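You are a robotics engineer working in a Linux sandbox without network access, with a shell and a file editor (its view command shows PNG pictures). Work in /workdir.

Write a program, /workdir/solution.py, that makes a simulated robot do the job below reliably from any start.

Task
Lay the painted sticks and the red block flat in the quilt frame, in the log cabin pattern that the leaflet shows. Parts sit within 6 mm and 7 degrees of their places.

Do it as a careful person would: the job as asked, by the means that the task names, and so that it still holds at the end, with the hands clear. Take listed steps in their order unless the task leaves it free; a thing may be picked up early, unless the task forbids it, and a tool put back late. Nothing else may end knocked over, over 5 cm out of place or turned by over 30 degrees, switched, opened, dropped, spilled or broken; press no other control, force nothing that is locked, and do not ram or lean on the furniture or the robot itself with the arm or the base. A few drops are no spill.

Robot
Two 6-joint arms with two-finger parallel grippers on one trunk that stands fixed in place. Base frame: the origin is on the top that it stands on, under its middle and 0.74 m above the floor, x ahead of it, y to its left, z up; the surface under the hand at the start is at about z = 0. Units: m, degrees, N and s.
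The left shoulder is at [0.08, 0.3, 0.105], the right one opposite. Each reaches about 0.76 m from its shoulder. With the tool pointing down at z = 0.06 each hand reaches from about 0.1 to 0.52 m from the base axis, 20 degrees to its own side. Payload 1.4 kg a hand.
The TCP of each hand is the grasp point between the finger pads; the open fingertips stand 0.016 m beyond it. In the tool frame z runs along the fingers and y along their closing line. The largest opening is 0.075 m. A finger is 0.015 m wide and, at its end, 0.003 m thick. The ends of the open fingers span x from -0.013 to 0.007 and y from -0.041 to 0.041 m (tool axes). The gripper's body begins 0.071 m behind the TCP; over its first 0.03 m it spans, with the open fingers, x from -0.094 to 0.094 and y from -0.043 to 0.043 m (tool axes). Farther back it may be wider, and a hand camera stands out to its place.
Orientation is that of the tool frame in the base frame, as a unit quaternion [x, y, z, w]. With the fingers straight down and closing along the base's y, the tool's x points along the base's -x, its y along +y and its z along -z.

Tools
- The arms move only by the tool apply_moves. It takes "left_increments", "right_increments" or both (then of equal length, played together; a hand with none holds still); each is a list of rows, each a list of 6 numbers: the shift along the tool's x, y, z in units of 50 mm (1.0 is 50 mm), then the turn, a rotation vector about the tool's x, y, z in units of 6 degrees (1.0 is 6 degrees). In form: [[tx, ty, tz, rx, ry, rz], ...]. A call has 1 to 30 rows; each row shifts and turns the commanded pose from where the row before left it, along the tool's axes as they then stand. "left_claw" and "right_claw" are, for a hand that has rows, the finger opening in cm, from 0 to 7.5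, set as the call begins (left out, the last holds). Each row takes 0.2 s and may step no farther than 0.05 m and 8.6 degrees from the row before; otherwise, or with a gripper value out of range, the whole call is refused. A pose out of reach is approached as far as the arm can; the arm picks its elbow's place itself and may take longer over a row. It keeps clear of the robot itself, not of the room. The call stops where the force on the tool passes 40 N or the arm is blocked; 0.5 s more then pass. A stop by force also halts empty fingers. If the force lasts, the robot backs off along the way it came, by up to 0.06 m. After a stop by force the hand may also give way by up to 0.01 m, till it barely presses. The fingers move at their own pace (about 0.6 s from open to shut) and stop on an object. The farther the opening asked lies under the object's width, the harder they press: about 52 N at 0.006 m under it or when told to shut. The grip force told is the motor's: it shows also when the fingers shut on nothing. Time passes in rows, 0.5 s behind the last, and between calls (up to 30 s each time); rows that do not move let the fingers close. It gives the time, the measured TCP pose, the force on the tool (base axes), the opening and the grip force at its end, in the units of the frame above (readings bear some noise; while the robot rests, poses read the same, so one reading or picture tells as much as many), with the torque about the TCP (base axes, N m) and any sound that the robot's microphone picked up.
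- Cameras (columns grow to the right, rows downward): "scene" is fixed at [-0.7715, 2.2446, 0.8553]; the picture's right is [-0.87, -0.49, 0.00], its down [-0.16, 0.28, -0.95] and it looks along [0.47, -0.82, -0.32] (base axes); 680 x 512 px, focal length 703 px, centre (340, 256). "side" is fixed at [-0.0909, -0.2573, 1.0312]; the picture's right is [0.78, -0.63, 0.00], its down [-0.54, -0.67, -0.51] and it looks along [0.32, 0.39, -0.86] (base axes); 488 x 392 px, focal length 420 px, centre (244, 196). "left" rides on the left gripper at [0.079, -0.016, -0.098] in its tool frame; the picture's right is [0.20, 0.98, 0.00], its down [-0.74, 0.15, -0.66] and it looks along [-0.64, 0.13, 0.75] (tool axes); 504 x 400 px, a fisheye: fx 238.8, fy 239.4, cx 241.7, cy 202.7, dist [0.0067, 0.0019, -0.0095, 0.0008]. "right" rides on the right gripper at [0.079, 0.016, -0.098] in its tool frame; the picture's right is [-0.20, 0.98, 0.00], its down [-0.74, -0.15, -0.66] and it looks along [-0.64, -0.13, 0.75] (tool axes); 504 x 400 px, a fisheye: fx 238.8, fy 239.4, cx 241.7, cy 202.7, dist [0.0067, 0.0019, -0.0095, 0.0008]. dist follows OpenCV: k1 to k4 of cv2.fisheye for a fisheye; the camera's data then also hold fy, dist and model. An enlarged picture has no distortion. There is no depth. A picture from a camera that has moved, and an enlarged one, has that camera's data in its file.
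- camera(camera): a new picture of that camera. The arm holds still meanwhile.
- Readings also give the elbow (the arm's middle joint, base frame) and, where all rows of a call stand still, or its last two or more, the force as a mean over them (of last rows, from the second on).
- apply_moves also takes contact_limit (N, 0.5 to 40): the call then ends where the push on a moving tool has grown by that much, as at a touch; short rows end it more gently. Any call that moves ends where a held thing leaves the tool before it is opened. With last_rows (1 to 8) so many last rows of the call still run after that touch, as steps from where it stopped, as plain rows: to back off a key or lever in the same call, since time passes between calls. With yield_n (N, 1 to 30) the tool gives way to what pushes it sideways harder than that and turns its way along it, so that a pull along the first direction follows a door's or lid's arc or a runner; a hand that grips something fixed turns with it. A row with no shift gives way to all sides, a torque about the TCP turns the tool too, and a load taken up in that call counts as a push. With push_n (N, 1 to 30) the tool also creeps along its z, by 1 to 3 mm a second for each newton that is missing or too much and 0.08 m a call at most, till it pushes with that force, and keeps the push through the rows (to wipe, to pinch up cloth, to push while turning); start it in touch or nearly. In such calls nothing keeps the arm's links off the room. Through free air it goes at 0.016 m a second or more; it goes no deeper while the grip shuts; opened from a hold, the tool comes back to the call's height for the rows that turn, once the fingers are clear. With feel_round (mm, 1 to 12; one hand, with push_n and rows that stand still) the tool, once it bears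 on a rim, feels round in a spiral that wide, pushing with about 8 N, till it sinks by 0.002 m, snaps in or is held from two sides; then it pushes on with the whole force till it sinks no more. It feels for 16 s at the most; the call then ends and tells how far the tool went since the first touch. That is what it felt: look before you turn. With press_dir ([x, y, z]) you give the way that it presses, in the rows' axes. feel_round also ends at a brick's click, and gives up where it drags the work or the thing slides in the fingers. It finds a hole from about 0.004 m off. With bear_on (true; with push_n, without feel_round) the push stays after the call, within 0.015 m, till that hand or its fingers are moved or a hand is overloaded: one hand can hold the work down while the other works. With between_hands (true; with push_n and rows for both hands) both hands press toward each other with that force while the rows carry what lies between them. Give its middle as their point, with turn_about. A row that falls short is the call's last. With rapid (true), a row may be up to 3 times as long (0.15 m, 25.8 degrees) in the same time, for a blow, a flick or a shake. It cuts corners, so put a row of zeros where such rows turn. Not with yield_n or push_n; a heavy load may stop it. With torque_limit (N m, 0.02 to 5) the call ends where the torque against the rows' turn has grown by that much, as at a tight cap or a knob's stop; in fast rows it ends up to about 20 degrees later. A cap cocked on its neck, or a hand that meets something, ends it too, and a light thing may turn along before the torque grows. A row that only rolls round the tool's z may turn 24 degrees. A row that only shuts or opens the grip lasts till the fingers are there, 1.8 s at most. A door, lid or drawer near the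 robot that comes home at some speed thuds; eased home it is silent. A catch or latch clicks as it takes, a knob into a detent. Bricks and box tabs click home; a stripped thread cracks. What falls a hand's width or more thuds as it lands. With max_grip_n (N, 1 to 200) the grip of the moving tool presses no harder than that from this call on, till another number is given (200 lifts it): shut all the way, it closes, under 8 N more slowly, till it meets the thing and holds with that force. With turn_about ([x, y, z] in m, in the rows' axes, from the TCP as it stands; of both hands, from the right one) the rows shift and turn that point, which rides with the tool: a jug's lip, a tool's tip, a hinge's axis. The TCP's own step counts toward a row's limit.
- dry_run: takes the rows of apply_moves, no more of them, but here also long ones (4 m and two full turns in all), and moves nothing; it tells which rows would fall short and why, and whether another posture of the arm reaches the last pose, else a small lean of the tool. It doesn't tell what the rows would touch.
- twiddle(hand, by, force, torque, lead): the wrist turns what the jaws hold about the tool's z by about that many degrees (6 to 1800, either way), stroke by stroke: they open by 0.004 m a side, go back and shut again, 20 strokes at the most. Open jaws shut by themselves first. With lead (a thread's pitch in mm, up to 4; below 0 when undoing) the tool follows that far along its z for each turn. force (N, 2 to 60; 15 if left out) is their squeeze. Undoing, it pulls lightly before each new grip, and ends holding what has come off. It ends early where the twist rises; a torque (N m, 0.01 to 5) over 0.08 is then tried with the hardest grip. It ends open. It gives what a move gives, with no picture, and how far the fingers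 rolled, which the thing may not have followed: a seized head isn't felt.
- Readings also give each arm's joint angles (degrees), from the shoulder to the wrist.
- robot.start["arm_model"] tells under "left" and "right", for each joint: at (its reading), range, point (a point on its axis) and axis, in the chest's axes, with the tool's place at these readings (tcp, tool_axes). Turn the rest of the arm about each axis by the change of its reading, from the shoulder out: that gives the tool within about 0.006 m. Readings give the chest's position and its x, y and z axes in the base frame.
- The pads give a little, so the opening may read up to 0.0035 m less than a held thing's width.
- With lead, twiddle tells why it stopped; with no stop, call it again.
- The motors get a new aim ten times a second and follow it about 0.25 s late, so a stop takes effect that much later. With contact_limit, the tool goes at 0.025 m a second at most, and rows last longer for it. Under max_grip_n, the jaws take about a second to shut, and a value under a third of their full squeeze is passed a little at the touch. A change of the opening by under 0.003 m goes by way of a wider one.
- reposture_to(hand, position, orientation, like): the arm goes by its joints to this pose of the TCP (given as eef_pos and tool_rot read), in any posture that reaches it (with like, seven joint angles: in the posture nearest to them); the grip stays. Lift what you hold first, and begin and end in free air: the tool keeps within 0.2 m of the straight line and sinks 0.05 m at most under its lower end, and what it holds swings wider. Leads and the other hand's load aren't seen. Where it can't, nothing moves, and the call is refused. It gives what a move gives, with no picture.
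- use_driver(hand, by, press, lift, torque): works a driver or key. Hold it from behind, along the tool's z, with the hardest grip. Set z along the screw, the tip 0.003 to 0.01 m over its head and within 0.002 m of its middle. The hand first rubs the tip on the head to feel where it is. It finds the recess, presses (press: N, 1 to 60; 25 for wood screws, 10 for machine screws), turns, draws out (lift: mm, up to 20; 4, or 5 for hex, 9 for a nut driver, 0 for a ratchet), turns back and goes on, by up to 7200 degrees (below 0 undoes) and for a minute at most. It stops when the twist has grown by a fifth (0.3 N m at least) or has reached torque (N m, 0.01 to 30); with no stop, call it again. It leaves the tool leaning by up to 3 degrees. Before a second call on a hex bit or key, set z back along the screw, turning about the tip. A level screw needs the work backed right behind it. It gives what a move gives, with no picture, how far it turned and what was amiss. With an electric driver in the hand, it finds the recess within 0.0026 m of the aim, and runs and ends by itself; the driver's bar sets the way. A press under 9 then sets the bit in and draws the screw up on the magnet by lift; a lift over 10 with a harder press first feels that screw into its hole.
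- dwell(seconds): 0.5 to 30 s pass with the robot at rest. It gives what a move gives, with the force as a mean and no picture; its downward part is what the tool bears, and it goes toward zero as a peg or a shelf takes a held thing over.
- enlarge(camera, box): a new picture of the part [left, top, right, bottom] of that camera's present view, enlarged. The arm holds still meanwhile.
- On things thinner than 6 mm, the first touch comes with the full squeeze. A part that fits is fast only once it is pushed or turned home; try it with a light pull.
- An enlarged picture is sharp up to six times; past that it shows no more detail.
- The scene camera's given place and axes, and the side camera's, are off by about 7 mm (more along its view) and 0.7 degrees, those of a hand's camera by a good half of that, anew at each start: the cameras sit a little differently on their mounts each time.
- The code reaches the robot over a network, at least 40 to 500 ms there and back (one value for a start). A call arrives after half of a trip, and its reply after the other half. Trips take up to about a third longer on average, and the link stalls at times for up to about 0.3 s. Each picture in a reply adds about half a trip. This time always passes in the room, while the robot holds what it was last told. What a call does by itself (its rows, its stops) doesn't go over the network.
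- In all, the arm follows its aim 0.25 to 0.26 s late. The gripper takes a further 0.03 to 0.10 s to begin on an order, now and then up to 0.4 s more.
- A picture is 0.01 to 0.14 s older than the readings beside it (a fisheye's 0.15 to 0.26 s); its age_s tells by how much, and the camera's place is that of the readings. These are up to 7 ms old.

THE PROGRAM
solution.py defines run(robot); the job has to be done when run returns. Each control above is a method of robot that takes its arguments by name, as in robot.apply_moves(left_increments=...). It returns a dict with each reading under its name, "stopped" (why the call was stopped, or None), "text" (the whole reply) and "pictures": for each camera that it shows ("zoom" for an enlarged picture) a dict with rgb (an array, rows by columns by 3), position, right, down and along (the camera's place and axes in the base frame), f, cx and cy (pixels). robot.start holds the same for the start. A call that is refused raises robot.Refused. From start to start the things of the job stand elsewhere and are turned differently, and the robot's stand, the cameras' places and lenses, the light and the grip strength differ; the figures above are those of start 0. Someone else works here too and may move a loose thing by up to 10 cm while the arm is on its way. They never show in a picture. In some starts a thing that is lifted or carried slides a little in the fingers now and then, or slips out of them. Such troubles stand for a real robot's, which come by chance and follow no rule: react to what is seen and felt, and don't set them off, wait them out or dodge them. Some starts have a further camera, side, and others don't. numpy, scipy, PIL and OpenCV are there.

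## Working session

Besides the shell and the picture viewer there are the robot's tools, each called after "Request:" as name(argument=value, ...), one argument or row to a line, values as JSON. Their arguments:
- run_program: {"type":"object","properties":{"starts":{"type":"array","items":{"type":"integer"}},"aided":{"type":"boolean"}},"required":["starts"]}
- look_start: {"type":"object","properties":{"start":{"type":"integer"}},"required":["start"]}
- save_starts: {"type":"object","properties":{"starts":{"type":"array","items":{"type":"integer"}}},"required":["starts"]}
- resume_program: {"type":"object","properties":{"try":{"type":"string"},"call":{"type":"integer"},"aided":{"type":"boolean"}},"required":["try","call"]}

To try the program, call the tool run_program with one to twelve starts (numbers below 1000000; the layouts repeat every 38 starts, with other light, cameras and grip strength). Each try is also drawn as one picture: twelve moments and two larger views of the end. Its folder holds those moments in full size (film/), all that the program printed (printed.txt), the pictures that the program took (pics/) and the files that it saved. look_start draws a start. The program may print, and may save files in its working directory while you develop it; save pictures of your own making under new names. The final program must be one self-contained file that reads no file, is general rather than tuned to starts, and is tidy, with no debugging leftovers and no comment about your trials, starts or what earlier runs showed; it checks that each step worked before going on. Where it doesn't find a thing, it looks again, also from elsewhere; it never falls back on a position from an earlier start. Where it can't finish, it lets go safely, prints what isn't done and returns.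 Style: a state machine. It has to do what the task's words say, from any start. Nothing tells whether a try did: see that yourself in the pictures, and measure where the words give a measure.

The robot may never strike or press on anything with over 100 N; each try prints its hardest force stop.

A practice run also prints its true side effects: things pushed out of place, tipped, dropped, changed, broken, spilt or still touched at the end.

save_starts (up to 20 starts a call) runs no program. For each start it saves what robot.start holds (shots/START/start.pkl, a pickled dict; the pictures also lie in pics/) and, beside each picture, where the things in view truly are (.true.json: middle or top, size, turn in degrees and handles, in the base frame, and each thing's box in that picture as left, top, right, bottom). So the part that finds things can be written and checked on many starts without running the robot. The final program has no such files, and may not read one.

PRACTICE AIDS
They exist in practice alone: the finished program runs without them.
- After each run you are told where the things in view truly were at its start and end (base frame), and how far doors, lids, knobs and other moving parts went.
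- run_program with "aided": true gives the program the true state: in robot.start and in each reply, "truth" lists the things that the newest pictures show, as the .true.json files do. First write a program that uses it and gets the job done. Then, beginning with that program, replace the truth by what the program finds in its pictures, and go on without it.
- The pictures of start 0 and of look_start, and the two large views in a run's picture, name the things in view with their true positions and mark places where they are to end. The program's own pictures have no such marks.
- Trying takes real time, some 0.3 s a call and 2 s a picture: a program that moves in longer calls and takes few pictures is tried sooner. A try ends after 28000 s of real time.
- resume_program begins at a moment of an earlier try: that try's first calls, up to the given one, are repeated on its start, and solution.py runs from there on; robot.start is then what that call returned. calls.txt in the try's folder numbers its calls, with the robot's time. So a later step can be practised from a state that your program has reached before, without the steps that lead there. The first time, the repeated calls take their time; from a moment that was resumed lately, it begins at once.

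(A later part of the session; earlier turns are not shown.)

View /workdir/v/a.png

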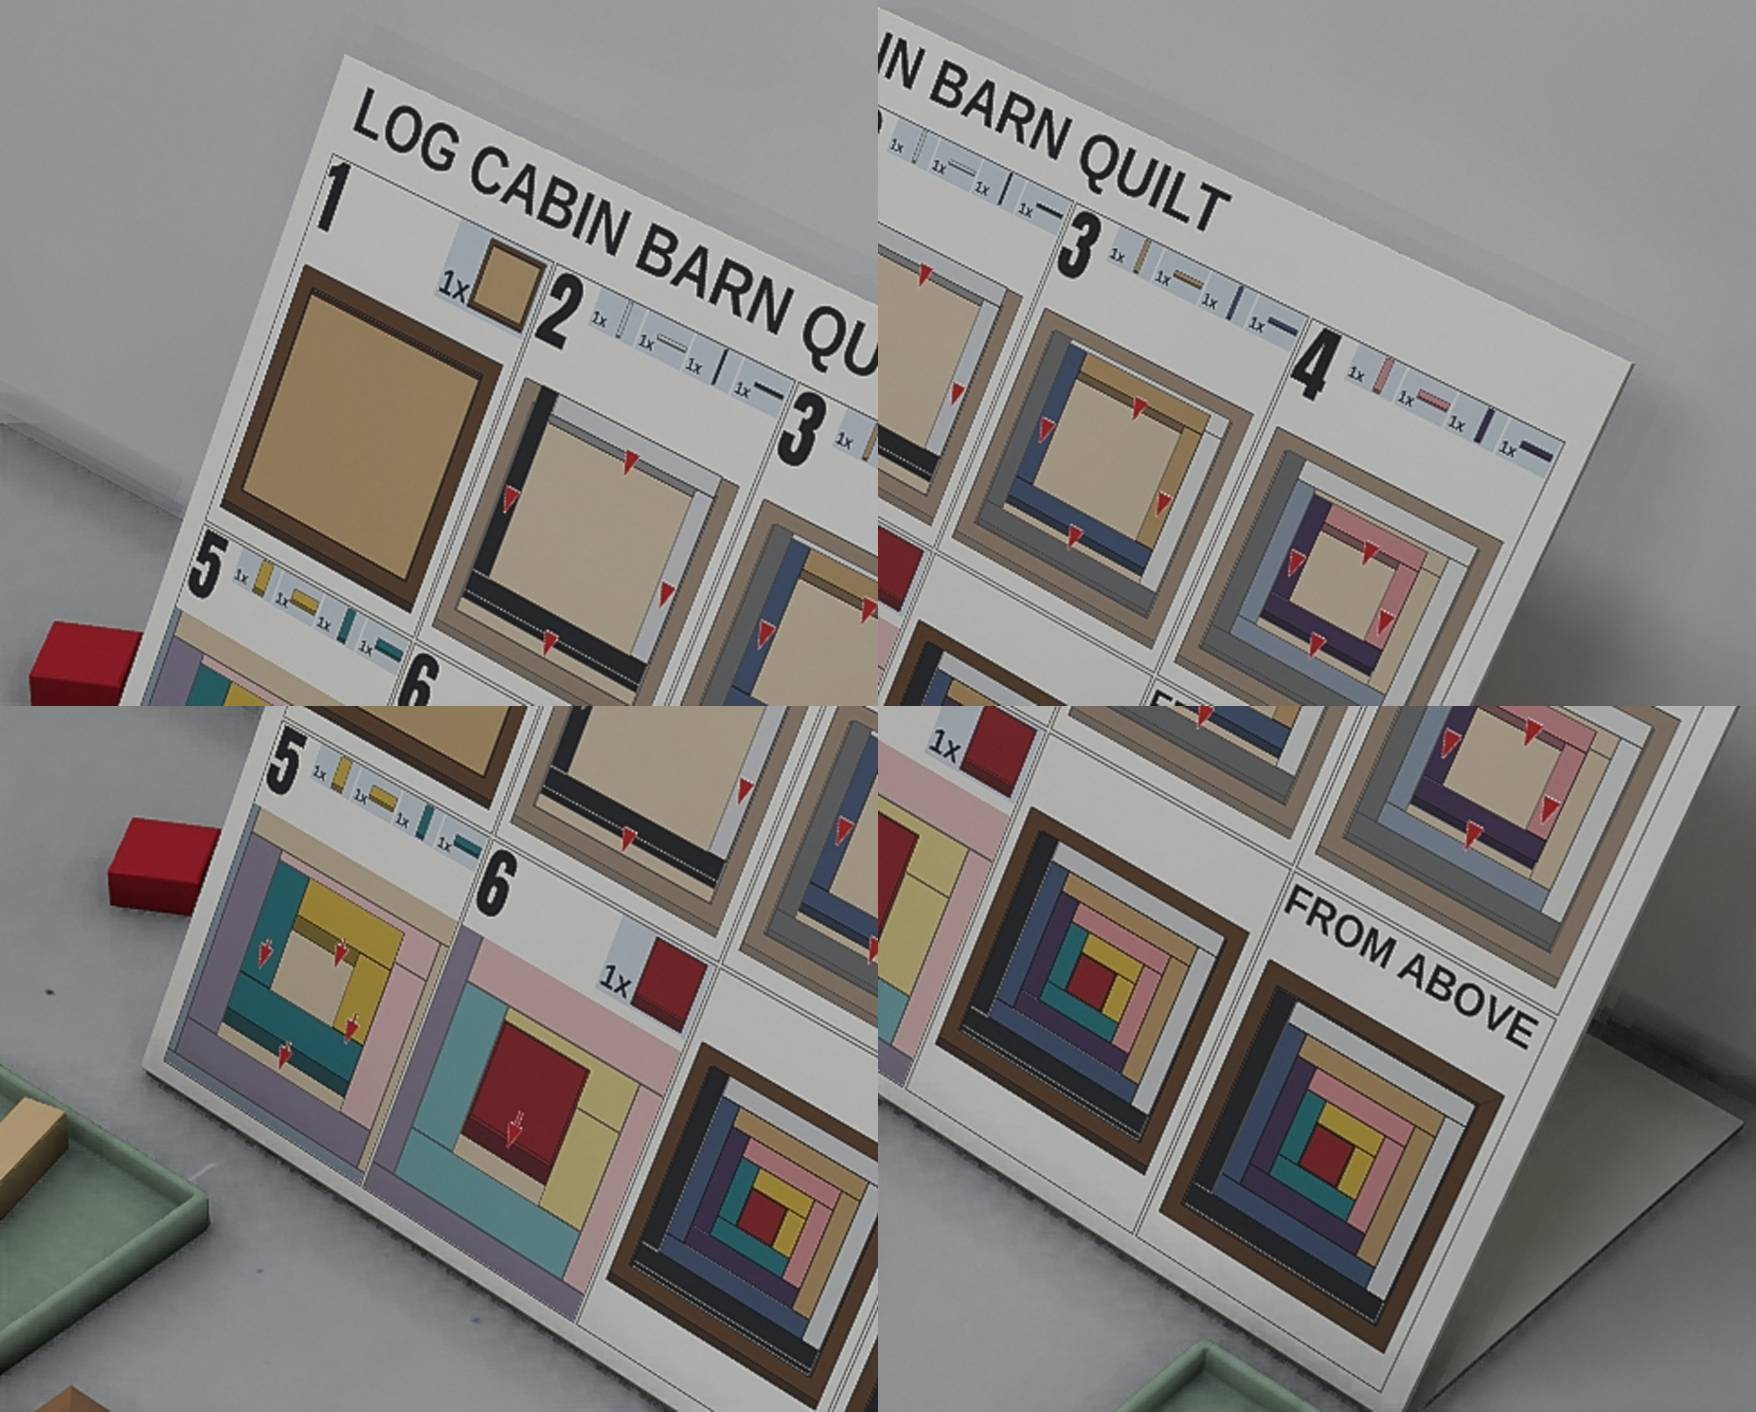

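View /workdir/runs/003_start3/film.png

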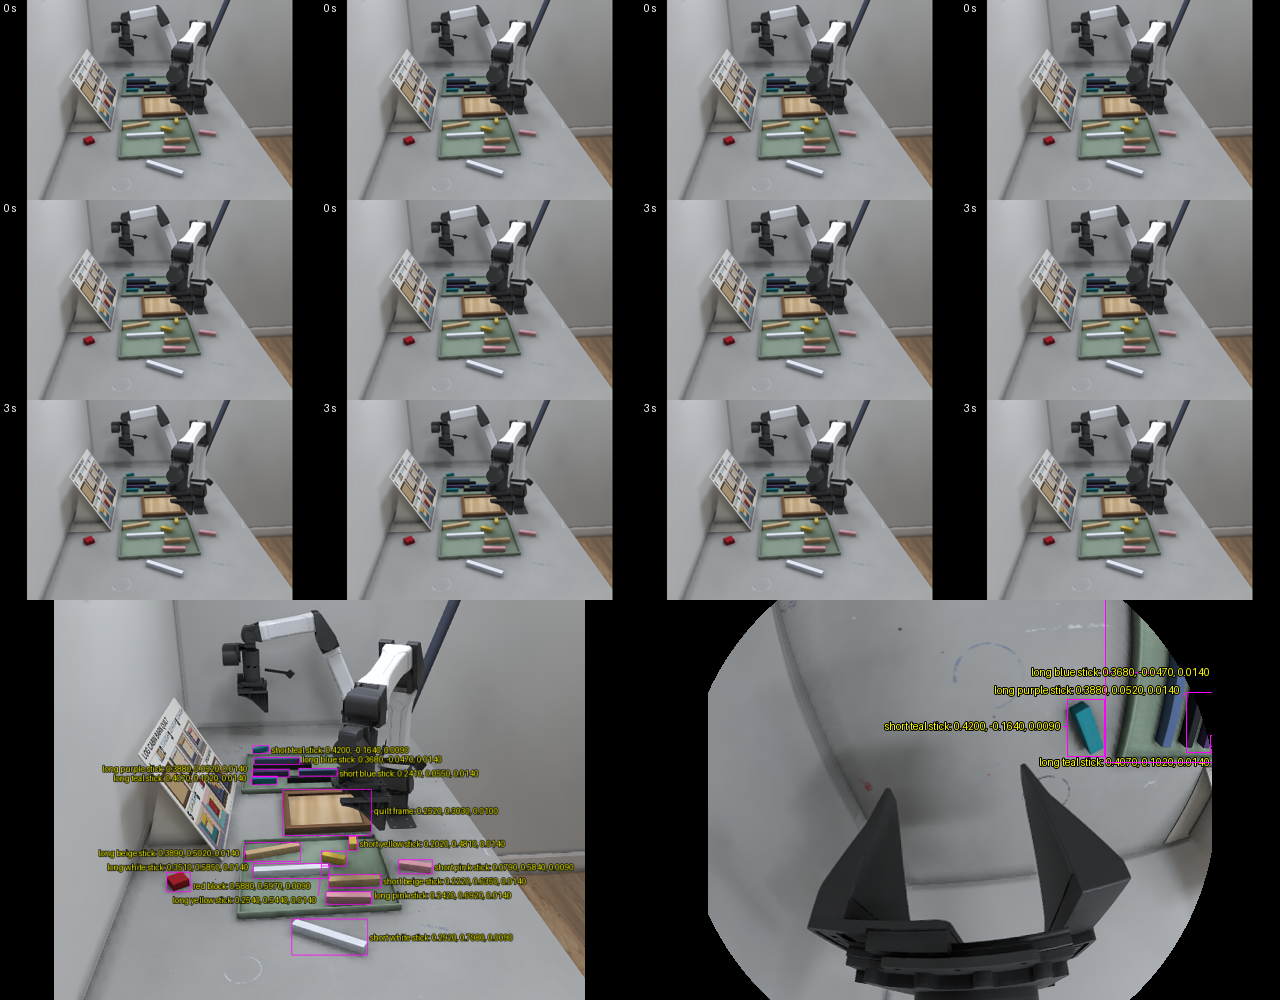

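```bash
cd /workdir; cat > dev/dist.py <<'E'
import json,glob,pickle,numpy as np
allr=[]
for s in range(38):
    T={}
    for f in glob.glob(f'shots/{s}/pics/*.true.json'):
        for t in json.load(open(f))['things']: T[t['name']]=t
    out=[]
    for n,t in T.items():
        c=np.array(t['centre'][:2]); rs=[np.linalg.norm(c-[0.06,0.3]),np.linalg.norm(c-[0.06,-0.3])]
        r=min(rs); b=[0.06,0.3 if rs[0]<rs[1] else -0.3]
        az=np.degrees(np.arctan2(*(c-b)[::-1])); rel=(t['yaw']-az+90)%180-90
        if n=='quilt frame': fr=f"frame rL {rs[0]:.2f} rR {rs[1]:.2f}"; continue
        allr.append(r)
        if r>0.56 or r<0.14: out.append(f"{t['size'][0]*1000:.0f}{'R' if 'red' in n else ''}:r{r:.3f}/az{az:.0f}/rel{rel:.0f}")
    print(s,fr,' '.join(out))
print(np.histogram(allr,np.arange(0.05,0.8,0.05)))
E
python3 dev/dist.py
python3 - <<'E'
import pickle,numpy as np
for s in (0,1,3,5,38):
    d=pickle.load(open(f'/workdir/shots/{s}/start.pkl','rb'))
    print(s,d['chest position'],d['arm_model']['left']['at'],d['arm_model']['left']['point'][:2],d['pictures']['left']['f'],d['pictures']['left']['cx'],d['pictures']['left']['cy'],d['pictures']['left']['dist'],d['pictures']['left']['rgb'].shape)
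E
```

```text
0 frame rL 0.22 rR 0.64 36R:r0.656/az23/rel24 36:r0.739/az38/rel-79 108:r0.705/az51/rel-65
1 frame rL 0.33 rR 0.34 36R:r0.111/az-59/rel85 54:r0.099/az43/rel87
2 frame rL 0.31 rR 0.62 36R:r0.573/az28/rel-39 72:r0.129/az-19/rel-78
3 frame rL 0.19 rR 0.63 36R:r0.606/az29/rel1
4 frame rL 0.26 rR 0.62 90:r0.630/az29/rel53
5 frame rL 0.25 rR 0.42 
6 frame rL 0.26 rR 0.57 36:r0.562/az25/rel77 54:r0.659/az34/rel-68
7 frame rL 0.50 rR 0.32 54:r0.128/az-25/rel-63
8 frame rL 0.23 rR 0.57 36:r0.626/az24/rel-63 108:r0.620/az43/rel-29
9 frame rL 0.33 rR 0.46 
10 frame rL 0.27 rR 0.66 36:r0.633/az39/rel-75 72:r0.126/az50/rel84 162:r0.637/az49/rel-26
11 frame rL 0.25 rR 0.64 36:r0.128/az46/rel87 126:r0.637/az30/rel49 144:r0.707/az41/rel-21
12 frame rL 0.22 rR 0.62 36:r0.100/az54/rel3 72:r0.614/az28/rel-79 90:r0.734/az34/rel57
13 frame rL 0.25 rR 0.43 
14 frame rL 0.33 rR 0.46 36:r0.091/az-19/rel-42
15 frame rL 0.27 rR 0.58 36R:r0.682/az33/rel-66 36:r0.104/az4/rel-58 72:r0.564/az48/rel-36
16 frame rL 0.27 rR 0.52 
17 frame rL 0.20 rR 0.53 72:r0.587/az36/rel-28
18 frame rL 0.27 rR 0.64 72:r0.109/az11/rel-10 90:r0.708/az48/rel-27 126:r0.644/az34/rel35
19 frame rL 0.26 rR 0.62 72:r0.622/az32/rel13
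20 frame rL 0.26 rR 0.60 54:r0.601/az28/rel-9 108:r0.582/az62/rel-34 126:r0.626/az43/rel-42
21 frame rL 0.28 rR 0.54 36:r0.096/az34/rel-68 90:r0.645/az24/rel83
22 frame rL 0.25 rR 0.58 108:r0.130/az-48/rel-35 126:r0.636/az26/rel-29
23 frame rL 0.35 rR 0.61 36R:r0.125/az-10/rel-71 108:r0.592/az21/rel-58
24 frame rL 0.26 rR 0.63 36:r0.107/az25/rel29 54:r0.112/az-43/rel-10 126:r0.620/az55/rel-39
25 frame rL 0.29 rR 0.53 162:r0.642/az20/rel60
26 frame rL 0.21 rR 0.58 54:r0.601/az27/rel60
27 frame rL 0.29 rR 0.55 54:r0.571/az44/rel19 108:r0.636/az20/rel45
28 frame rL 0.29 rR 0.55 36:r0.088/az26/rel-72 72:r0.104/az-28/rel25 90:r0.583/az38/rel-26 144:r0.676/az32/rel75
29 frame rL 0.28 rR 0.56 144:r0.647/az46/rel22
30 frame rL 0.51 rR 0.34 90:r0.563/az-12/rel-35 126:r0.128/az21/rel68
31 frame rL 0.28 rR 0.54 36:r0.584/az37/rel-10 54:r0.130/az-44/rel-12
32 frame rL 0.34 rR 0.46 54:r0.121/az40/rel0 108:r0.105/az32/rel71
33 frame rL 0.30 rR 0.66 54:r0.658/az34/rel-5 72:r0.136/az47/rel23 90:r0.621/az52/rel-62
34 frame rL 0.28 rR 0.64 54:r0.585/az26/rel-68 72:r0.132/az54/rel-43 90:r0.649/az50/rel4
35 frame rL 0.22 rR 0.64 72:r0.567/az59/rel67 144:r0.639/az43/rel39
36 frame rL 0.25 rR 0.46 36:r0.098/az42/rel-52
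37 frame rL 0.27 rR 0.66 54:r0.693/az33/rel-50 54:r0.135/az-65/rel-44 72:r0.137/az57/rel59 90:r0.581/az58/rel-43 144:r0.701/az55/rel-79
(array([  6,  26,  26,  61,  60,  54, 109, 111,  41,  26,  16,  22,   6,
         6]), array([0.05, 0.1 , 0.15, 0.2 , 0.25, 0.3 , 0.35, 0.4 , 0.45, 0.5 , 0.55,
       0.6 , 0.65, 0.7 , 0.75]))
0 [-0.0001, 0.0001, 0.1049] [0.45, 24.83, 0.0, 75.22, 80.48, 89.61, 0.49] [[0.06, 0.3, -0.0409], [0.08, 0.2998, 0.0]] 238.8 241.7 202.7 [ 0.0067  0.0019 -0.0095  0.0008] (400, 504, 3)
1 [-0.0001, -0.0001, 0.105] [0.44, 24.91, 0.0, 73.6, 81.81, 89.6, 0.5] [[0.06, 0.3, -0.0409], [0.08, 0.2998, 0.0]] 238.8 241.7 202.7 [ 0.0067  0.0019 -0.0095  0.0008] (400, 504, 3)
3 [0.0, 0.0001, 0.1051] [-57.02, 2.25, 0.0, 102.96, 74.49, 90.58, -56.69] [[0.06, 0.3, -0.0409], [0.0709, 0.3168, 0.0]] 238.8 241.7 202.7 [ 0.0067  0.0019 -0.0095  0.0008] (400, 504, 3)
5 [0.0002, 0.0001, 0.1049] [-22.58, 28.7, 0.0, 68.62, 82.26, 89.82, -22.07] [[0.06, 0.3, -0.0409], [0.0785, 0.3077, 0.0]] 238.8 241.7 202.7 [ 0.0067  0.0019 -0.0095  0.0008] (400, 504, 3)
38 [0.0, -0.0001, 0.1052] [0.45, 24.83, 0.0, 75.24, 80.47, 89.61, 0.49] [[0.06, 0.3, -0.0409], [0.08, 0.2998, 0.0]] 238.8 241.7 202.7 [ 0.0067  0.0019 -0.0095  0.0008] (400, 504, 3)
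```

```bash
cd /workdir; cat > dev/kin.py <<'E'
import numpy as np
from scipy.spatial.transform import Rotation as Rot
def T_of(p,R):
    T=np.eye(4);T[:3,:3]=R;T[:3,3]=p;return T
def rv(v): return Rot.from_rotvec(v).as_matrix()
def vr(R): return Rot.from_matrix(R).as_rotvec()
def Rz(a): return rv([0,0,np.radians(a)])
def Ry(a): return rv([0,np.radians(a),0])
def Rx(a): return rv([np.radians(a),0,0])
DOWN=np.diag([-1.,1.,-1.])
def pose(r,h): return T_of(r[h+'_eef_pos'],Rot.from_quat(r[h+'_tool_rot']).as_matrix())
J=[0,1,3,4,5,6]
class Kin:
    def __init__(s,start,h):
        m=start['arm_model'][h]; c=np.array(start['chest position'])
        s.q0=np.array(m['at'])[J]; s.rng=np.array(m['range'])[J]
        s.p=np.array(m['point'])[J]+c; s.a=np.array(m['axis'])[J]; s.a/=np.linalg.norm(s.a,axis=1)[:,None]
        U,_,V=np.linalg.svd(np.array(m['tool_axes']).T)
        s.T0=T_of(np.array(m['tcp'])+c,U@V)
    def chain(s,q):
        T=np.eye(4);P=[];A=[]
        for i in range(6):
            P.append(T[:3,:3]@s.p[i]+T[:3,3]);A.append(T[:3,:3]@s.a[i])
            R=rv(s.a[i]*np.radians(q[i]-s.q0[i])); T=T@T_of(s.p[i]-R@s.p[i],R)
        return T@s.T0,np.array(P),np.array(A)
    def fk(s,q): return s.chain(q)[0]
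    def jac(s,q):
        T,P,A=s.chain(q); return T,np.vstack([np.cross(A,T[:3,3]-P).T,A.T])
    def ik(s,T,q,margin=0):
        q=np.array(q,float)
        for _ in range(80):
            C,Jm=s.jac(q); e=np.r_[T[:3,3]-C[:3,3],0.2*vr(T[:3,:3]@C[:3,:3].T)]
            if np.linalg.norm(e)<1e-5: break
            Jm[3:]*=0.2
            d=np.degrees(Jm.T@np.linalg.solve(Jm@Jm.T+1e-5*np.eye(6),e)); d*=min(1,15/np.abs(d).max())
            q=np.clip(q+d,s.rng[:,0]+margin,s.rng[:,1]-margin)
        return q,np.linalg.norm(e)
def rows_to(A,B,step=0.04,turn=7.5,n=None):
    d=B[:3,3]-A[:3,3]; w=vr(A[:3,:3].T@B[:3,:3])
    n=n or max(1,int(np.ceil(max(np.linalg.norm(d)/step,np.degrees(np.linalg.norm(w))/turn))))
    out=[];R=A[:3,:3]
    for i in range(n):
        out.append([float(x) for x in np.r_[R.T@d/n/0.05,np.degrees(w)/n/6]]); R=R@rv(w/n)
    return out
E
cat > solution.py <<'E'
import sys,os,time,pickle
sys.path.insert(0,'/workdir/dev')
import numpy as np
from kin import *
np.set_printoptions(precision=2,suppress=True,linewidth=160)
def run(robot):
    print(os.getcwd())
    log=[]
    C=pose(robot.start,'left')
    def go(T,**k):
        nonlocal C
        t=time.time()
        r=robot.apply_moves(left_increments=rows_to(C,T),**k); C=T
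        M=pose(r,'left')
        print('cmd',T[:3,3]*1000,'err',(M[:3,3]-T[:3,3])*1000,np.degrees(vr(M[:3,:3]@T[:3,:3].T)),'F',r['left_wrist_force'],r['clock'],r['stopped'],list(r.get('pictures',{})),round(time.time()-t,2))
        return r
    r=go(T_of([0.35,0.1,0.12],DOWN)); print(r['text']); print(r.keys())
    for i in range(3): go(C)
    for ax in (0,1,2):
      for sg in (1,-1):
        for i in range(6):
            T=C.copy();T[ax,3]+=0.001*sg;go(T)
    r=robot.dry_run(left_increments=rows_to(C,T_of([0.7,0.3,0.05],DOWN),n=5)); print(r)
E
```

```text
(no output)
```

Request:
run_program(
  starts=[9],
)

```text
start 9: the program ran to its end; ended at 47 s after 41 calls; force stops 0; side effects: none; picture: runs/004_start9/film.png
truly, at the start (base frame, m): quilt frame middle [0.313, 0.086, 0.01], turned -88.0 degrees; red block middle [0.397, 0.475, 0.014], turned 88.0 degrees; short yellow stick middle [0.197, 0.226, 0.009], turned -16.0 degrees; long yellow stick middle [0.45, 0.461, 0.014], turned 75.0 degrees; short teal stick middle [0.23, -0.122, 0.014], turned -95.0 degrees; long teal stick middle [0.479, 0.01, 0.009], turned -16.0 degrees; short pink stick middle [0.232, 0.303, 0.014], turned 90.0 degrees; long pink stick middle [0.263, 0.624, 0.009], turned 56.0 degrees; short purple stick middle [0.071, -0.056, 0.009], turned 85.0 degrees; long purple stick middle [0.399, -0.122, 0.014], turned 24.0 degrees; short beige stick middle [0.272, 0.435, 0.014], turned 0.0 degrees; long beige stick middle [0.388, 0.302, 0.014], turned 152.0 degrees; short blue stick middle [0.295, -0.192, 0.014], turned -171.0 degrees; long blue stick middle [0.411, -0.293, 0.014], turned 0.0 degrees; short white stick middle [0.29, 0.485, 0.014], turned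 0.0 degrees; long white stick middle [0.377, 0.378, 0.014], turned -177.0 degrees
truly, at the end (base frame, m): quilt frame middle [0.313, 0.086, 0.01], turned -88.0 degrees; red block middle [0.397, 0.475, 0.014], turned 88.0 degrees; short yellow stick middle [0.197, 0.226, 0.009], turned -16.0 degrees; long yellow stick middle [0.45, 0.461, 0.014], turned 75.0 degrees; short teal stick middle [0.23, -0.122, 0.014], turned -95.0 degrees; long teal stick middle [0.479, 0.01, 0.009], turned -16.0 degrees; short pink stick middle [0.232, 0.303, 0.014], turned 90.0 degrees; long pink stick middle [0.263, 0.624, 0.009], turned 56.0 degrees; short purple stick middle [0.071, -0.056, 0.009], turned 85.0 degrees; long purple stick middle [0.399, -0.122, 0.014], turned 24.0 degrees; short beige stick middle [0.272, 0.435, 0.014], turned 0.0 degrees; long beige stick middle [0.388, 0.302, 0.014], turned 152.0 degrees; short blue stick middle [0.295, -0.192, 0.014], turned -171.0 degrees; long blue stick middle [0.411, -0.293, 0.014], turned 0.0 degrees; short white stick middle [0.29, 0.485, 0.014], turned 0.0 degrees; long white stick middle [0.377, 0.378, 0.014], turned -177.0 degrees
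6, -0.6] 22.7 None [] 1.2
cmd [350. 104. 120.] err [-0.2 -1.7 -2.9] [0.11 1.03 0.  ] F [5.0, -2.2, 2.2] 23.9 None [] 1.85
cmd [350. 105. 120.] err [-0.9 -1.4 -3.5] [0.23 1.03 0.11] F [2.1, -2.2, 0.0] 25.0 None [] 1.06
cmd [350. 106. 120.] err [-0.9 -2.4 -3.5] [0.23 1.03 0.11] F [3.5, -3.2, 0.9] 26.1 None [] 1.05
cmd [350. 105. 120.] err [-1.1 -1.6 -3.6] [0.23 1.03 0.11] F [2.7, -1.4, 1.1] 27.3 None [] 1.01
cmd [350. 104. 120.] err [-1.1 -0.7 -3.5] [0.23 1.03 0.11] F [2.1, -0.7, 0.0] 28.5 None [] 1.11
cmd [350. 103. 120.] err [-1.4 -0.2 -3.5] [0.23 1.03 0.  ] F [0.4, -0.4, -0.6] 29.6 None [] 1.95
cmd [350. 102. 120.] err [-1.7  0.4 -3.5] [ 0.23  1.15 -0.11] F [-1.8, 1.9, -1.5] 30.8 None [] 1.15
cmd [350. 101. 120.] err [-1.7  0.9 -3.5] [ 0.23  1.03 -0.11] F [-1.0, 0.7, -2.1] 32.0 None [] 1.01
cmd [350. 100. 120.] err [-1.3  1.4 -2.8] [ 0.11  0.92 -0.11] F [-2.8, 2.4, -1.8] 33.1 None [] 1.14
cmd [350. 100. 121.] err [-1.3  1.2 -3.5] [ 0.11  0.8  -0.11] F [-2.2, 2.4, -3.2] 34.2 None [] 1.05
cmd [350. 100. 122.] err [-0.3  0.5 -2.7] [-0.11  0.57 -0.11] F [-1.5, 1.7, -1.3] 35.4 None [] 1.8
cmd [350. 100. 123.] err [-0.2  0.6 -2.6] [-0.11  0.46 -0.11] F [-2.3, 1.7, -3.1] 36.5 None [] 1.25
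cmd [350. 100. 124.] err [-0.6  0.9 -3.5] [-0.11  0.57 -0.11] F [-2.4, 1.7, -2.1] 37.7 None [] 1.14
cmd [350. 100. 125.] err [-0.5  0.6 -2.7] [-0.11  0.46 -0.11] F [-2.1, 2.9, -2.3] 38.8 None [] 1.13
cmd [350. 100. 126.] err [-1.   1.  -3.5] [ 0.    0.57 -0.11] F [-3.3, 3.0, -2.4] 39.9 None [] 1.13
cmd [350. 100. 125.] err [-0.9  0.8 -2.5] [-0.11  0.57 -0.11] F [-2.1, 1.7, -0.8] 41.1 None [] 1.69
cmd [350. 100. 124.] err [-0.7  0.8 -1.5] [-0.11  0.57 -0.11] F [-2.0, 0.9, -1.0] 42.2 None [] 1.17
cmd [350. 100. 123.] err [-0.6  0.5 -0.5] [-0.11  0.46 -0.11] F [0.4, 0.4, 0.2] 43.4 None [] 1.08
cmd [350. 100. 122.] err [-0.5  0.6  0.4] [-0.11  0.46 -0.11] F [-0.8, 0.8, -0.3] 44.5 None [] 1.14
cmd [350. 100. 121.] err [-0.5  0.6  1.4] [-0.11  0.46 -0.11] F [0.3, 0.1, 0.1] 45.7 None [] 0.96
cmd [350. 100. 120.] err [0.4 0.1 0.5] [-0.11  0.34 -0.11] F [6.2, -3.3, 3.0] 46.8 None [] 1.53
{'stopped': None, 'text': 'left hand would fall short: row 2, 3, 4, 5 (row 2: joint 4 at its end (1 is at the shoulder); short by 0.041 m and 0.0 degrees; no clear posture reaches the last pose from here)', 'left hand would fall short': 'row 2, 3, 4, 5 (row 2: joint 4 at its end (1 is at the shoulder); short by 0.041 m and 0.0 degrees; no clear posture reaches the last pose from here)', 'pictures': {}}
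```

```bash
cd /workdir; head -48 runs/004_start9/printed.txt | cut -c1-400
```

```text
/workdir/runs/004_start9
cmd [350. 100. 120.] err [-1.7  2.7  1.4] [-0.34  0.23 -0.23] F [-4.4, 3.6, -1.7] 2.0 None [] 2.4
clock: 2.0
left_eef_pos: [0.3483, 0.1027, 0.1214]
left_tool_rot: [0.002, 1.0, -0.003, -0.002]
left_wrist_force: [-4.4, 3.6, -1.7]
left_ft_torque: [-0.02, -0.01, -0.1]
left_finger_gap: 0.0747
left_gripper_force: 0.1
left_joint angles: [30.6, 25.8, 0.0, 73.7, 80.5, 89.6, 30.4]
left_elbow: [0.1776, 0.2325, 0.3425]
right_eef_pos: [0.3971, -0.2947, 0.1242]
right_tool_rot: [0.001, 1.0, 0.005, -0.009]
right_wrist_force: [0.0, 0.2, 0.1]
right_ft_torque: [0.01, -0.02, -0.01]
right_finger_gap: 0.0751
right_gripper_force: 0.0
right_joint angles: [0.5, 25.5, 0.0, 73.6, 81.8, 89.3, 0.7]
right_elbow: [0.1955, -0.3008, 0.342]
left joints allow a turn about the tool's z of: [150.0, -90.0]
chest position: [-0.0001, -0.0001, 0.1049]
chest axes: [[1.0, 0.0, 0.0], [0.0, 1.0, 0.0], [0.0, 0.0, 1.0]]
dict_keys(['stopped', 'text', 'clock', 'left_eef_pos', 'left_tool_rot', 'left_wrist_force', 'left_ft_torque', 'left_finger_gap', 'left_gripper_force', 'left_joint angles', 'left_elbow', 'right_eef_pos', 'right_tool_rot', 'right_wrist_force', 'right_ft_torque', 'right_finger_gap', 'right_gripper_force', 'right_joint angles', 'right_elbow', "left joints allow a turn about the tool's z of", 'chest po
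cmd [350. 100. 120.] err [-1.8  2.   1.7] [-0.34  0.23 -0.23] F [-4.1, 2.5, -2.6] 3.1 None [] 1.1
cmd [350. 100. 120.] err [-1.8  2.   1.7] [-0.34  0.11 -0.23] F [-3.8, 3.3, -2.0] 4.2 None [] 1.12
cmd [350. 100. 120.] err [-1.8  1.9  1.7] [-0.34  0.11 -0.23] F [-3.7, 4.0, -2.7] 5.4 None [] 1.15
cmd [351. 100. 120.] err [-1.5  1.2  1.8] [-0.34  0.11 -0.23] F [-4.2, 3.3, -3.1] 6.5 None [] 1.86
cmd [352. 100. 120.] err [-1.6  0.7  2.2] [-0.34  0.11 -0.23] F [-8.4, 4.6, -3.4] 7.7 None [] 1.31
cmd [353. 100. 120.] err [-2.   0.6  1.4] [-0.34  0.11 -0.23] F [-4.1, 3.4, -3.6] 8.8 None [] 1.27
cmd [354. 100. 120.] err [-1.5  0.   1.4] [-0.34  0.11 -0.11] F [-4.8, 3.5, -3.4] 9.9 None [] 1.1
cmd [355. 100. 120.] err [-2.1 -0.1  0.9] [-0.34  0.11 -0.11] F [-4.3, 3.3, -1.7] 11.1 None [] 1.16
cmd [356. 100. 120.] err [-2.4 -0.5  0.9] [-0.34  0.11 -0.11] F [-4.7, 2.6, -2.7] 12.3 None [] 1.86
cmd [355. 100. 120.] err [-1.3 -0.5  0.9] [-0.34  0.11 -0.11] F [-4.8, 2.1, -2.9] 13.5 None [] 1.26
cmd [354. 100. 120.] err [-0.4 -0.8  0.9] [-0.34  0.11 -0.11] F [-3.0, 3.0, -2.2] 14.6 None [] 1.23
cmd [353. 100. 120.] err [ 0.8 -0.8  0.9] [-0.34  0.   -0.11] F [-0.3, 0.0, 0.4] 15.8 None [] 1.22
cmd [352. 100. 120.] err [ 1.3 -1.4  0.9] [-0.34  0.11 -0.23] F [2.9, 0.2, 1.7] 16.9 None [] 1.32
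cmd [351. 100. 120.] err [ 1.2 -0.5 -0.3] [-0.23  0.34 -0.23] F [4.1, -1.8, 1.4] 18.1 None [] 1.63
cmd [350. 100. 120.] err [ 1.  -0.1 -1.5] [-0.11  0.57 -0.11] F [4.4, -1.4, 1.5] 19.2 None [] 0.92
cmd [350. 101. 120.] err [ 0.2 -0.4 -2.5] [ 0.11  0.8  -0.11] F [3.8, -2.1, 1.8] 20.3 None [] 1.11
cmd [350. 102. 120.] err [ 0.7 -0.6 -2.7] [0.11 0.8  0.  ] F [4.4, -2.4, 3.0] 21.5 None [] 1.14
cmd [350. 103. 120.] err [-0.2 -0.8 -2.8] [0.23 1.03 0.  ] F [1.1, -0.6, -0.6] 22.7 None [] 1.2
cmd [350. 104. 120.] err [-0.2 -1.7 -2.9] [0.11 1.03 0.  ] F [5.0, -2.2, 2.2] 23.9 None [] 1.85
cmd [350. 105. 120.] err [-0.9 -1.4 -3.5] [0.23 1.03 0.11] F [2.1, -2.2, 0.0] 25.0 None [] 1.06
cmd [350. 106. 120.] err [-0.9 -2.4 -3.5] [0.23 1.03 0.11] F [3.5, -3.2, 0.9] 26.1 None [] 1.05
cmd [350. 105. 120.] err [-1.1 -1.6 -3.6] [0.23 1.03 0.11] F [2.7, -1.4, 1.1] 27.3 None [] 1.01
cmd [350. 104. 120.] err [-1.1 -0.7 -3.5] [0.23 1.03 0.11] F [2.1, -0.7, 0.0] 28.5 None [] 1.11
cmd [350. 103. 120.] err [-1.4 -0.2 -3.5] [0.23 1.03 0.  ] F [0.4, -0.4, -0.6] 29.6 None [] 1.95
cmd [350. 102. 120.] err [-1.7  0.4 -3.5] [ 0.23  1.15 -0.11] F [-1.8, 1.9, -1.5] 30.8 None [] 1.15
```

```bash
cd /workdir; cat >> dev/kin.py <<'E'
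BASE={'left':np.array([0.06,0.3]),'right':np.array([0.06,-0.3])}
def joints(r,h): return np.array(r[h+'_joint angles'])[J]
class Arm:
    def __init__(s,robot,h,log):
        s.robot=robot;s.h=h;s.k=Kin(robot.start,h);s.C=pose(robot.start,h);s.q=joints(robot.start,h);s.log=log;s.r=robot.start
    def path(s,Ts,**k):
        rows=[]
        for T in Ts: rows+=rows_to(s.C,T); s.C=T
        for i in range(0,len(rows),30):
            s.r=s.robot.apply_moves(**{s.h+'_increments':rows[i:i+30]},**k)
            if s.r['stopped']: print('stopped',s.r['stopped'])
        return s.r
    def goq(s,q,**k):
        n=int(np.ceil(np.abs(q-s.q).max()/5))+1
        r=s.path([s.k.fk(s.q+(q-s.q)*(i+1)/n) for i in range(n)],**k); s.q=np.array(q,float); return r
    def shot(s,box=None,**kw):
        p=s.robot.camera(camera=s.h) if box is None else s.robot.enlarge(camera=s.h,box=box)
        s.log.append(dict(h=s.h,pic=list(p['pictures'].values())[0],r={k:v for k,v in s.r.items() if k!='pictures'},C=s.C.copy(),q=s.q.copy(),truth=p.get('truth'),**kw))
E
cat > solution.py <<'E'
import sys,os,time,pickle
sys.path.insert(0,'/workdir/dev')
import numpy as np
from kin import *
np.set_printoptions(precision=2,suppress=True,linewidth=160)
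def run(robot):
    log=[];t0=time.time();print(time.strftime('%X'))
    fr=[t for t in robot.start['truth']['things'] if t['name']=='quilt frame'][0] if isinstance(robot.start['truth'],dict) else [t for t in robot.start['truth'] if t['name']=='quilt frame'][0]
    c=np.array(fr['centre']); rng=np.random.default_rng(1)
    for h in ('left','right'):
        a=Arm(robot,h,log)
        if np.linalg.norm(c[:2]-BASE[h])>0.52: continue
        az=np.degrees(np.arctan2(*(c[:2]-BASE[h])[::-1]))
        for roll in (0,0,-45,-90,-90,45,90,90,0,0):
            for tr in range(200):
                R=Rz(az+roll+rng.uniform(-12,12))@Ry(rng.uniform(-12,12))@Rx(rng.uniform(-10,10))@DOWN
                p=c+R[:,0]*-0.04+rng.uniform(-0.06,0.06,3); p[2]=rng.uniform(0.07,0.14)
                q,e=a.k.ik(T_of(p,R),a.q,3)
                if e<1e-4 and p[0]<0.44 and np.linalg.norm(p[:2]-BASE[h])>0.17: break
            else: continue
            a.goq(q); a.shot()
            print(h,q,joints(a.r,h)-q)
        a.shot([100,0,400,200]); a.shot([0,0,504,400])
        a.goq(a.q,**{h+'_claw':1.8}); a.shot(); a.shot([160,100,320,260])
        a.goq(a.q,**{h+'_claw':0.0}); a.shot()
        a.goq(a.q,**{h+'_claw':4.0}); a.shot()
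        a.goq(a.k.q0)
    pickle.dump(dict(start=robot.start,log=log),open('log.pkl','wb'))
    print(time.time()-t0,time.strftime('%X'))
E
```

```text
(no output)
```

Request:
run_program(
  starts=[9,13,7],
  aided=true,
)

```text
start 9: the program ran to its end; ended at 101 s after 60 calls; force stops 0; side effects: none; picture: runs/005_start9/film.png
truly, at the start (base frame, m): quilt frame middle [0.313, 0.086, 0.01], turned -88.0 degrees; red block middle [0.397, 0.475, 0.014], turned 88.0 degrees; short yellow stick middle [0.197, 0.226, 0.009], turned -16.0 degrees; long yellow stick middle [0.45, 0.461, 0.014], turned 75.0 degrees; short teal stick middle [0.23, -0.122, 0.014], turned -95.0 degrees; long teal stick middle [0.479, 0.01, 0.009], turned -16.0 degrees; short pink stick middle [0.232, 0.303, 0.014], turned 90.0 degrees; long pink stick middle [0.263, 0.624, 0.009], turned 56.0 degrees; short purple stick middle [0.071, -0.056, 0.009], turned 85.0 degrees; long purple stick middle [0.399, -0.122, 0.014], turned 24.0 degrees; short beige stick middle [0.272, 0.435, 0.014], turned 0.0 degrees; long beige stick middle [0.388, 0.302, 0.014], turned 152.0 degrees; short blue stick middle [0.295, -0.192, 0.014], turned -171.0 degrees; long blue stick middle [0.411, -0.293, 0.014], turned 0.0 degrees; short white stick middle [0.29, 0.485, 0.014], turned 0.0 degrees; long white stick middle [0.377, 0.378, 0.014], turned -177.0 degrees
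truly, at the end (base frame, m): quilt frame middle [0.313, 0.086, 0.01], turned -88.0 degrees; red block middle [0.397, 0.475, 0.014], turned 88.0 degrees; short yellow stick middle [0.197, 0.226, 0.009], turned -16.0 degrees; long yellow stick middle [0.45, 0.461, 0.014], turned 75.0 degrees; short teal stick middle [0.23, -0.122, 0.014], turned -95.0 degrees; long teal stick middle [0.479, 0.01, 0.009], turned -16.0 degrees; short pink stick middle [0.232, 0.303, 0.014], turned 90.0 degrees; long pink stick middle [0.263, 0.624, 0.009], turned 56.0 degrees; short purple stick middle [0.071, -0.056, 0.009], turned 85.0 degrees; long purple stick middle [0.399, -0.122, 0.014], turned 24.0 degrees; short beige stick middle [0.272, 0.435, 0.014], turned 0.0 degrees; long beige stick middle [0.388, 0.302, 0.014], turned 152.0 degrees; short blue stick middle [0.295, -0.192, 0.014], turned -171.0 degrees; long blue stick middle [0.411, -0.293, 0.014], turned 0.0 degrees; short white stick middle [0.29, 0.485, 0.014], turned 0.0 degrees; long white stick middle [0.377, 0.378, 0.014], turned -177.0 degrees
15:36:53
left [37.43 38.07 62.32 77.9  99.47 -8.18] [-0.03 -1.27  1.38  0.1  -0.47  0.58]
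left [45.21 29.63 65.08 74.75 93.4  14.74] [-0.01  0.77 -0.28  0.45  0.7  -0.34]
left [ 49.2   20.03  90.73  60.69  92.46 -33.64] [-0.2   0.77 -0.43  0.31  0.24  0.54]
left [ 58.98   4.72 112.06  60.01  96.48 -63.97] [-0.18  0.58 -0.26  0.29 -0.38  0.77]
left [ 61.48  20.07  85.38  72.25 101.24 -61.02] [-0.38 -0.97  1.12 -0.65 -0.64 -0.68]
left [27.33 21.11 78.54 84.11 81.65 37.42] [ 0.37 -0.31  0.46 -0.21  0.55 -0.22]
left [27.29 21.85 80.63 84.73 93.26 68.91] [ 0.21 -0.65 -0.03 -0.53 -0.26 -0.31]
left [25.49 27.41 81.81 79.17 82.89 84.27] [ 0.21 -0.51 -0.11  0.03  0.31 -0.47]
left [47.83 18.82 83.29 69.51 99.08 15.48] [-0.23  1.08 -0.39  0.69 -0.28  0.62]
left [41.3  27.57 72.8  78.31 79.9  -6.74] [ 0.3  -0.57  0.7  -0.51  0.5   0.54]
right [59.02 39.99 58.4  69.18 95.92 -8.15] [-0.12 -0.79  0.4   0.32 -0.42  0.55]
right [64.94 55.5  33.48 78.94 91.97 -3.36] [-0.14 -1.4   1.82 -1.04  0.33 -0.04]
right [44.6  57.22 28.34 83.69 88.56 26.59] [ 0.5  -0.82  0.36 -1.59  0.44 -0.39]
right [41.23 34.58 68.2  78.68 80.2  79.7 ] [ 0.17  0.62 -0.2   0.02  0.4  -0.3 ]
right [45.79 29.59 69.1  78.56 92.28 79.46] [-0.19  0.91 -0.3   0.04 -0.28  0.14]
right [ 56.61  48.99  41.97  79.71  88.59 -53.19] [-0.21 -0.89  0.53 -0.21  0.51  0.79]
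right [ 61.47  45.53  47.18  81.39  86.91 -74.95] [-0.27  0.67 -0.18 -0.19  0.39  0.55]
right [ 75.09  48.78  45.22  80.62  91.13 -78.65] [-0.39 -0.68  0.18  0.28 -0.63  0.15]
right [ 52.96  48.73  46.39  74.28  91.05 -14.52] [ 0.34 -0.53  0.41 -0.08  0.05 -0.38]
right [57.89 39.79 57.07 71.27 89.19 -9.97] [-0.09  0.81 -0.57  0.43  0.61 -0.13]
156.4665858745575 15:39:29

start 13: the program ran to its end; ended at 88 s after 60 calls; force stops 0; side effects: none; picture: runs/005_start13/film.png
truly, at the start (base frame, m): quilt frame middle [0.217, 0.103, 0.01], turned 93.0 degrees; red block middle [0.493, 0.137, 0.009], turned 54.0 degrees; short yellow stick middle [0.433, 0.037, 0.009], turned 40.0 degrees; long yellow stick middle [0.399, 0.577, 0.009], turned -92.0 degrees; short teal stick middle [0.265, -0.288, 0.014], turned 85.0 degrees; long teal stick middle [0.305, -0.066, 0.014], turned -174.0 degrees; short pink stick middle [0.309, 0.288, 0.014], turned 142.0 degrees; long pink stick middle [0.428, 0.444, 0.014], turned 143.0 degrees; short purple stick middle [0.186, -0.16, 0.009], turned 90.0 degrees; long purple stick middle [0.435, -0.165, 0.014], turned -1.0 degrees; short beige stick middle [0.415, 0.283, 0.014], turned -156.0 degrees; long beige stick middle [0.291, 0.566, 0.009], turned -1.0 degrees; short blue stick middle [0.288, -0.163, 0.014], turned -1.0 degrees; long blue stick middle [0.416, -0.264, 0.014], turned -1.0 degrees; short white stick middle [0.29, 0.485, 0.014], turned 0.0 degrees; long white stick middle [0.401, 0.385, 0.014], turned 0.0 degrees
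truly, at the end (base frame, m): quilt frame middle [0.217, 0.103, 0.01], turned 93.0 degrees; red block middle [0.493, 0.137, 0.009], turned 54.0 degrees; short yellow stick middle [0.433, 0.037, 0.009], turned 40.0 degrees; long yellow stick middle [0.399, 0.577, 0.009], turned -92.0 degrees; short teal stick middle [0.265, -0.288, 0.014], turned 85.0 degrees; long teal stick middle [0.305, -0.066, 0.014], turned -174.0 degrees; short pink stick middle [0.309, 0.288, 0.014], turned 142.0 degrees; long pink stick middle [0.428, 0.444, 0.014], turned 143.0 degrees; short purple stick middle [0.186, -0.16, 0.009], turned 90.0 degrees; long purple stick middle [0.435, -0.165, 0.014], turned -1.0 degrees; short beige stick middle [0.415, 0.283, 0.014], turned -156.0 degrees; long beige stick middle [0.291, 0.566, 0.009], turned -1.0 degrees; short blue stick middle [0.288, -0.163, 0.014], turned -1.0 degrees; long blue stick middle [0.416, -0.264, 0.014], turned -1.0 degrees; short white stick middle [0.29, 0.485, 0.014], turned 0.0 degrees; long white stick middle [0.401, 0.385, 0.014], turned 0.0 degrees
15:36:52
left [ 43.33  20.13  81.54  81.2   80.92 -10.43] [-0.33  0.87 -0.44 -0.3   0.18  0.33]
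left [54.14 18.05 84.31 76.79 82.64 -2.05] [-0.14  0.75 -0.71  0.41 -0.24 -0.15]
left [ 55.55   4.28 108.93  59.59  96.39 -46.54] [-0.25  0.42 -0.43  0.31 -0.39  0.34]
left [ 87.27  -5.35 115.23  75.13 100.12 -61.91] [-0.37  0.35 -0.43 -0.13 -0.62  0.21]
left [ 67.68   6.59  95.45  72.52  80.36 -63.23] [ 0.32 -0.69  0.65  0.08  0.14 -0.07]
left [ 44.56   9.85 103.54  66.65  98.9   40.69] [ 0.24 -0.45 -0.54  0.35 -0.3  -0.39]
left [ 27.28  -7.28 123.92  70.13  87.43  73.14] [ 0.52  0.38 -0.62 -0.13  0.47 -0.34]
left [ 33.33   6.8  102.1   80.04  82.79  79.27] [-0.23 -0.4   0.4  -0.34  0.31 -0.37]
left [57.78  9.86 95.96 73.47 97.87 -2.07] [-0.48 -0.36  0.34  0.63 -0.57  0.37]
left [52.52 30.97 76.51 81.7  96.06 11.08] [ 0.18 -0.77  0.79 -0.6   0.04 -0.28]
right [71.28 43.95 44.5  81.7  82.54 -5.34] [-0.18 -1.15  0.8   0.2   0.46  0.64]
right [61.36 51.54 34.69 82.24 88.64 -7.3 ] [ 0.34 -0.94  0.31  0.16 -0.24  0.3 ]
right [ 67.13  36.16  64.43  73.93 102.62  33.05] [-0.23  0.54  0.07 -0.03 -0.32 -0.25]
right [53.64 32.73 72.73 82.25 87.3  76.17] [ 0.26  0.77 -0.13 -0.75  0.5  -0.37]
right [55.53 16.99 96.92 58.37 89.38 78.85] [-0.33  0.91 -0.72  0.53 -0.48 -0.25]
right [ 72.8   56.08  32.79  83.47  93.9  -50.02] [-0.2  -0.98  1.11 -0.37 -0.4   0.42]
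right [ 78.46  25.05  84.6   68.47 100.98 -84.22] [-0.16  0.75 -0.4   0.23 -0.78  0.32]
right [ 75.11  38.63  57.84  81.52  79.29 -91.3 ] [ 0.39 -1.43  1.76 -1.02  0.71  0.5 ]
right [77.42 47.52 48.17 72.25 92.08 -2.84] [-0.22 -1.62  1.43  1.25 -1.58 -9.56]
right [ 61.08  48.15  45.07  79.49  81.96 -13.5 ] [  2.02   6.95 -14.17   8.21   1.34  -7.8 ]
140.04809761047363 15:39:12

start 7: the program ran to its end; ended at 108 s after 60 calls; force stops 0; side effects: none; picture: runs/005_start7/film.png
truly, at the start (base frame, m): quilt frame middle [0.33, -0.121, 0.01], turned -95.0 degrees; red block middle [0.606, 0.2, 0.009], turned -41.0 degrees; short yellow stick middle [0.114, 0.026, 0.009], turned 31.0 degrees; long yellow stick middle [0.603, 0.297, 0.009], turned 118.0 degrees; short teal stick middle [0.176, -0.355, 0.009], turned -88.0 degrees; long teal stick middle [0.446, -0.32, 0.014], turned 0.0 degrees; short pink stick middle [0.392, 0.388, 0.009], turned -6.0 degrees; long pink stick middle [0.308, 0.029, 0.009], turned -6.0 degrees; short purple stick middle [0.263, -0.47, 0.014], turned 0.0 degrees; long purple stick middle [0.333, -0.327, 0.014], turned 0.0 degrees; short beige stick middle [0.258, 0.176, 0.014], turned 71.0 degrees; long beige stick middle [0.419, 0.135, 0.014], turned 0.0 degrees; short blue stick middle [0.281, -0.37, 0.014], turned 0.0 degrees; long blue stick middle [0.41, -0.47, 0.014], turned 0.0 degrees; short white stick middle [0.29, 0.285, 0.014], turned 0.0 degrees; long white stick middle [0.495, -0.057, 0.009], turned -101.0 degrees
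truly, at the end (base frame, m): quilt frame middle [0.33, -0.121, 0.01], turned -95.0 degrees; red block middle [0.606, 0.2, 0.009], turned -41.0 degrees; short yellow stick middle [0.114, 0.026, 0.009], turned 31.0 degrees; long yellow stick middle [0.603, 0.297, 0.009], turned 118.0 degrees; short teal stick middle [0.176, -0.355, 0.009], turned -88.0 degrees; long teal stick middle [0.446, -0.32, 0.014], turned 0.0 degrees; short pink stick middle [0.392, 0.388, 0.009], turned -6.0 degrees; long pink stick middle [0.308, 0.029, 0.009], turned -6.0 degrees; short purple stick middle [0.263, -0.47, 0.014], turned 0.0 degrees; long purple stick middle [0.333, -0.327, 0.014], turned 0.0 degrees; short beige stick middle [0.258, 0.176, 0.014], turned 71.0 degrees; long beige stick middle [0.419, 0.135, 0.014], turned 0.0 degrees; short blue stick middle [0.281, -0.37, 0.014], turned 0.0 degrees; long blue stick middle [0.41, -0.47, 0.014], turned 0.0 degrees; short white stick middle [0.29, 0.285, 0.014], turned 0.0 degrees; long white stick middle [0.495, -0.057, 0.009], turned -101.0 degrees
15:36:56
left [59.41 59.97 24.9  82.91 90.2  13.39] [-0.11 -1.07  0.7  -0.31 -0.4  -0.29]
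left [57.72 52.58 31.68 84.27 83.19  0.83] [ 0.38  0.52  0.72 -0.57  0.51  0.37]
left [ 61.77  55.83  31.15  84.81  84.36 -40.78] [-0.37 -0.83  0.35 -0.51 -0.36  0.48]
left [ 64.47  45.67  53.4   77.71  89.85 -90.73] [-0.07  0.83 -0.3   0.19 -0.45  0.73]
left [ 61.16  40.89  47.12  84.12  93.36 -98.64] [ 0.44  0.01  2.18 -1.42 -0.16  0.44]
left [50.36 52.42 40.17 75.44 91.42 32.08] [ 0.24 -0.72 -0.17  0.46  0.18 -0.58]
left [53.44 43.63 50.43 77.16 99.43 83.23] [-0.14  0.97 -0.43  0.04 -0.53 -0.23]
left [51.82 33.29 71.6  65.48 97.43 75.58] [ 0.38  0.91 -0.6   0.42  0.37  0.72]
left [ 62.21  57.73  30.43  81.93 100.84  11.9 ] [-0.11 -1.53  1.77 -1.03 -0.34  0.7 ]
left [60.55 50.41 39.09 80.08 92.26 -6.44] [ 0.25  0.09  1.21 -0.58  0.54  0.34]
right [37.16 12.04 89.83 69.98 87.81 -1.93] [-0.46  0.56 -0.23  0.02  0.49  0.13]
right [32.13 42.51 52.39 79.76 85.69  1.93] [ 0.17 -1.51  2.21 -1.06  0.71 -0.33]
right [25.15 15.75 95.77 70.96 83.68 40.98] [ 0.45  0.95 -1.07  0.54  0.52 -0.18]
right [ 18.59  12.09 105.42  64.83  82.87  63.87] [ 0.31  0.81 -0.42  0.07  0.43 -0.37]
right [ 17.91  -6.97 111.27  68.92  92.27  77.6 ] [ 0.09  0.67 -0.67 -0.22 -0.47 -0.7 ]
right [ 48.35  15.56  93.98  63.9   85.15 -30.51] [-0.25 -0.46  0.52  0.1   0.65  0.41]
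right [ 43.05   0.84 114.23  58.84  80.66 -88.09] [ 0.25  0.56 -0.23  0.06  0.54  0.69]
right [ 38.3   20.52  88.28  77.85  96.72 -82.62] [ 0.2  -1.02  1.32 -0.85 -0.52 -0.48]
right [33.86 39.21 56.77 82.62 85.45 -3.76] [ 0.14 -1.01  0.83 -0.22  0.55 -0.34]
right [24.68 28.75 69.38 82.98 89.13 -4.43] [ 0.22  0.75 -0.38 -0.28 -0.23  0.13]
197.06028127670288 15:40:13
```

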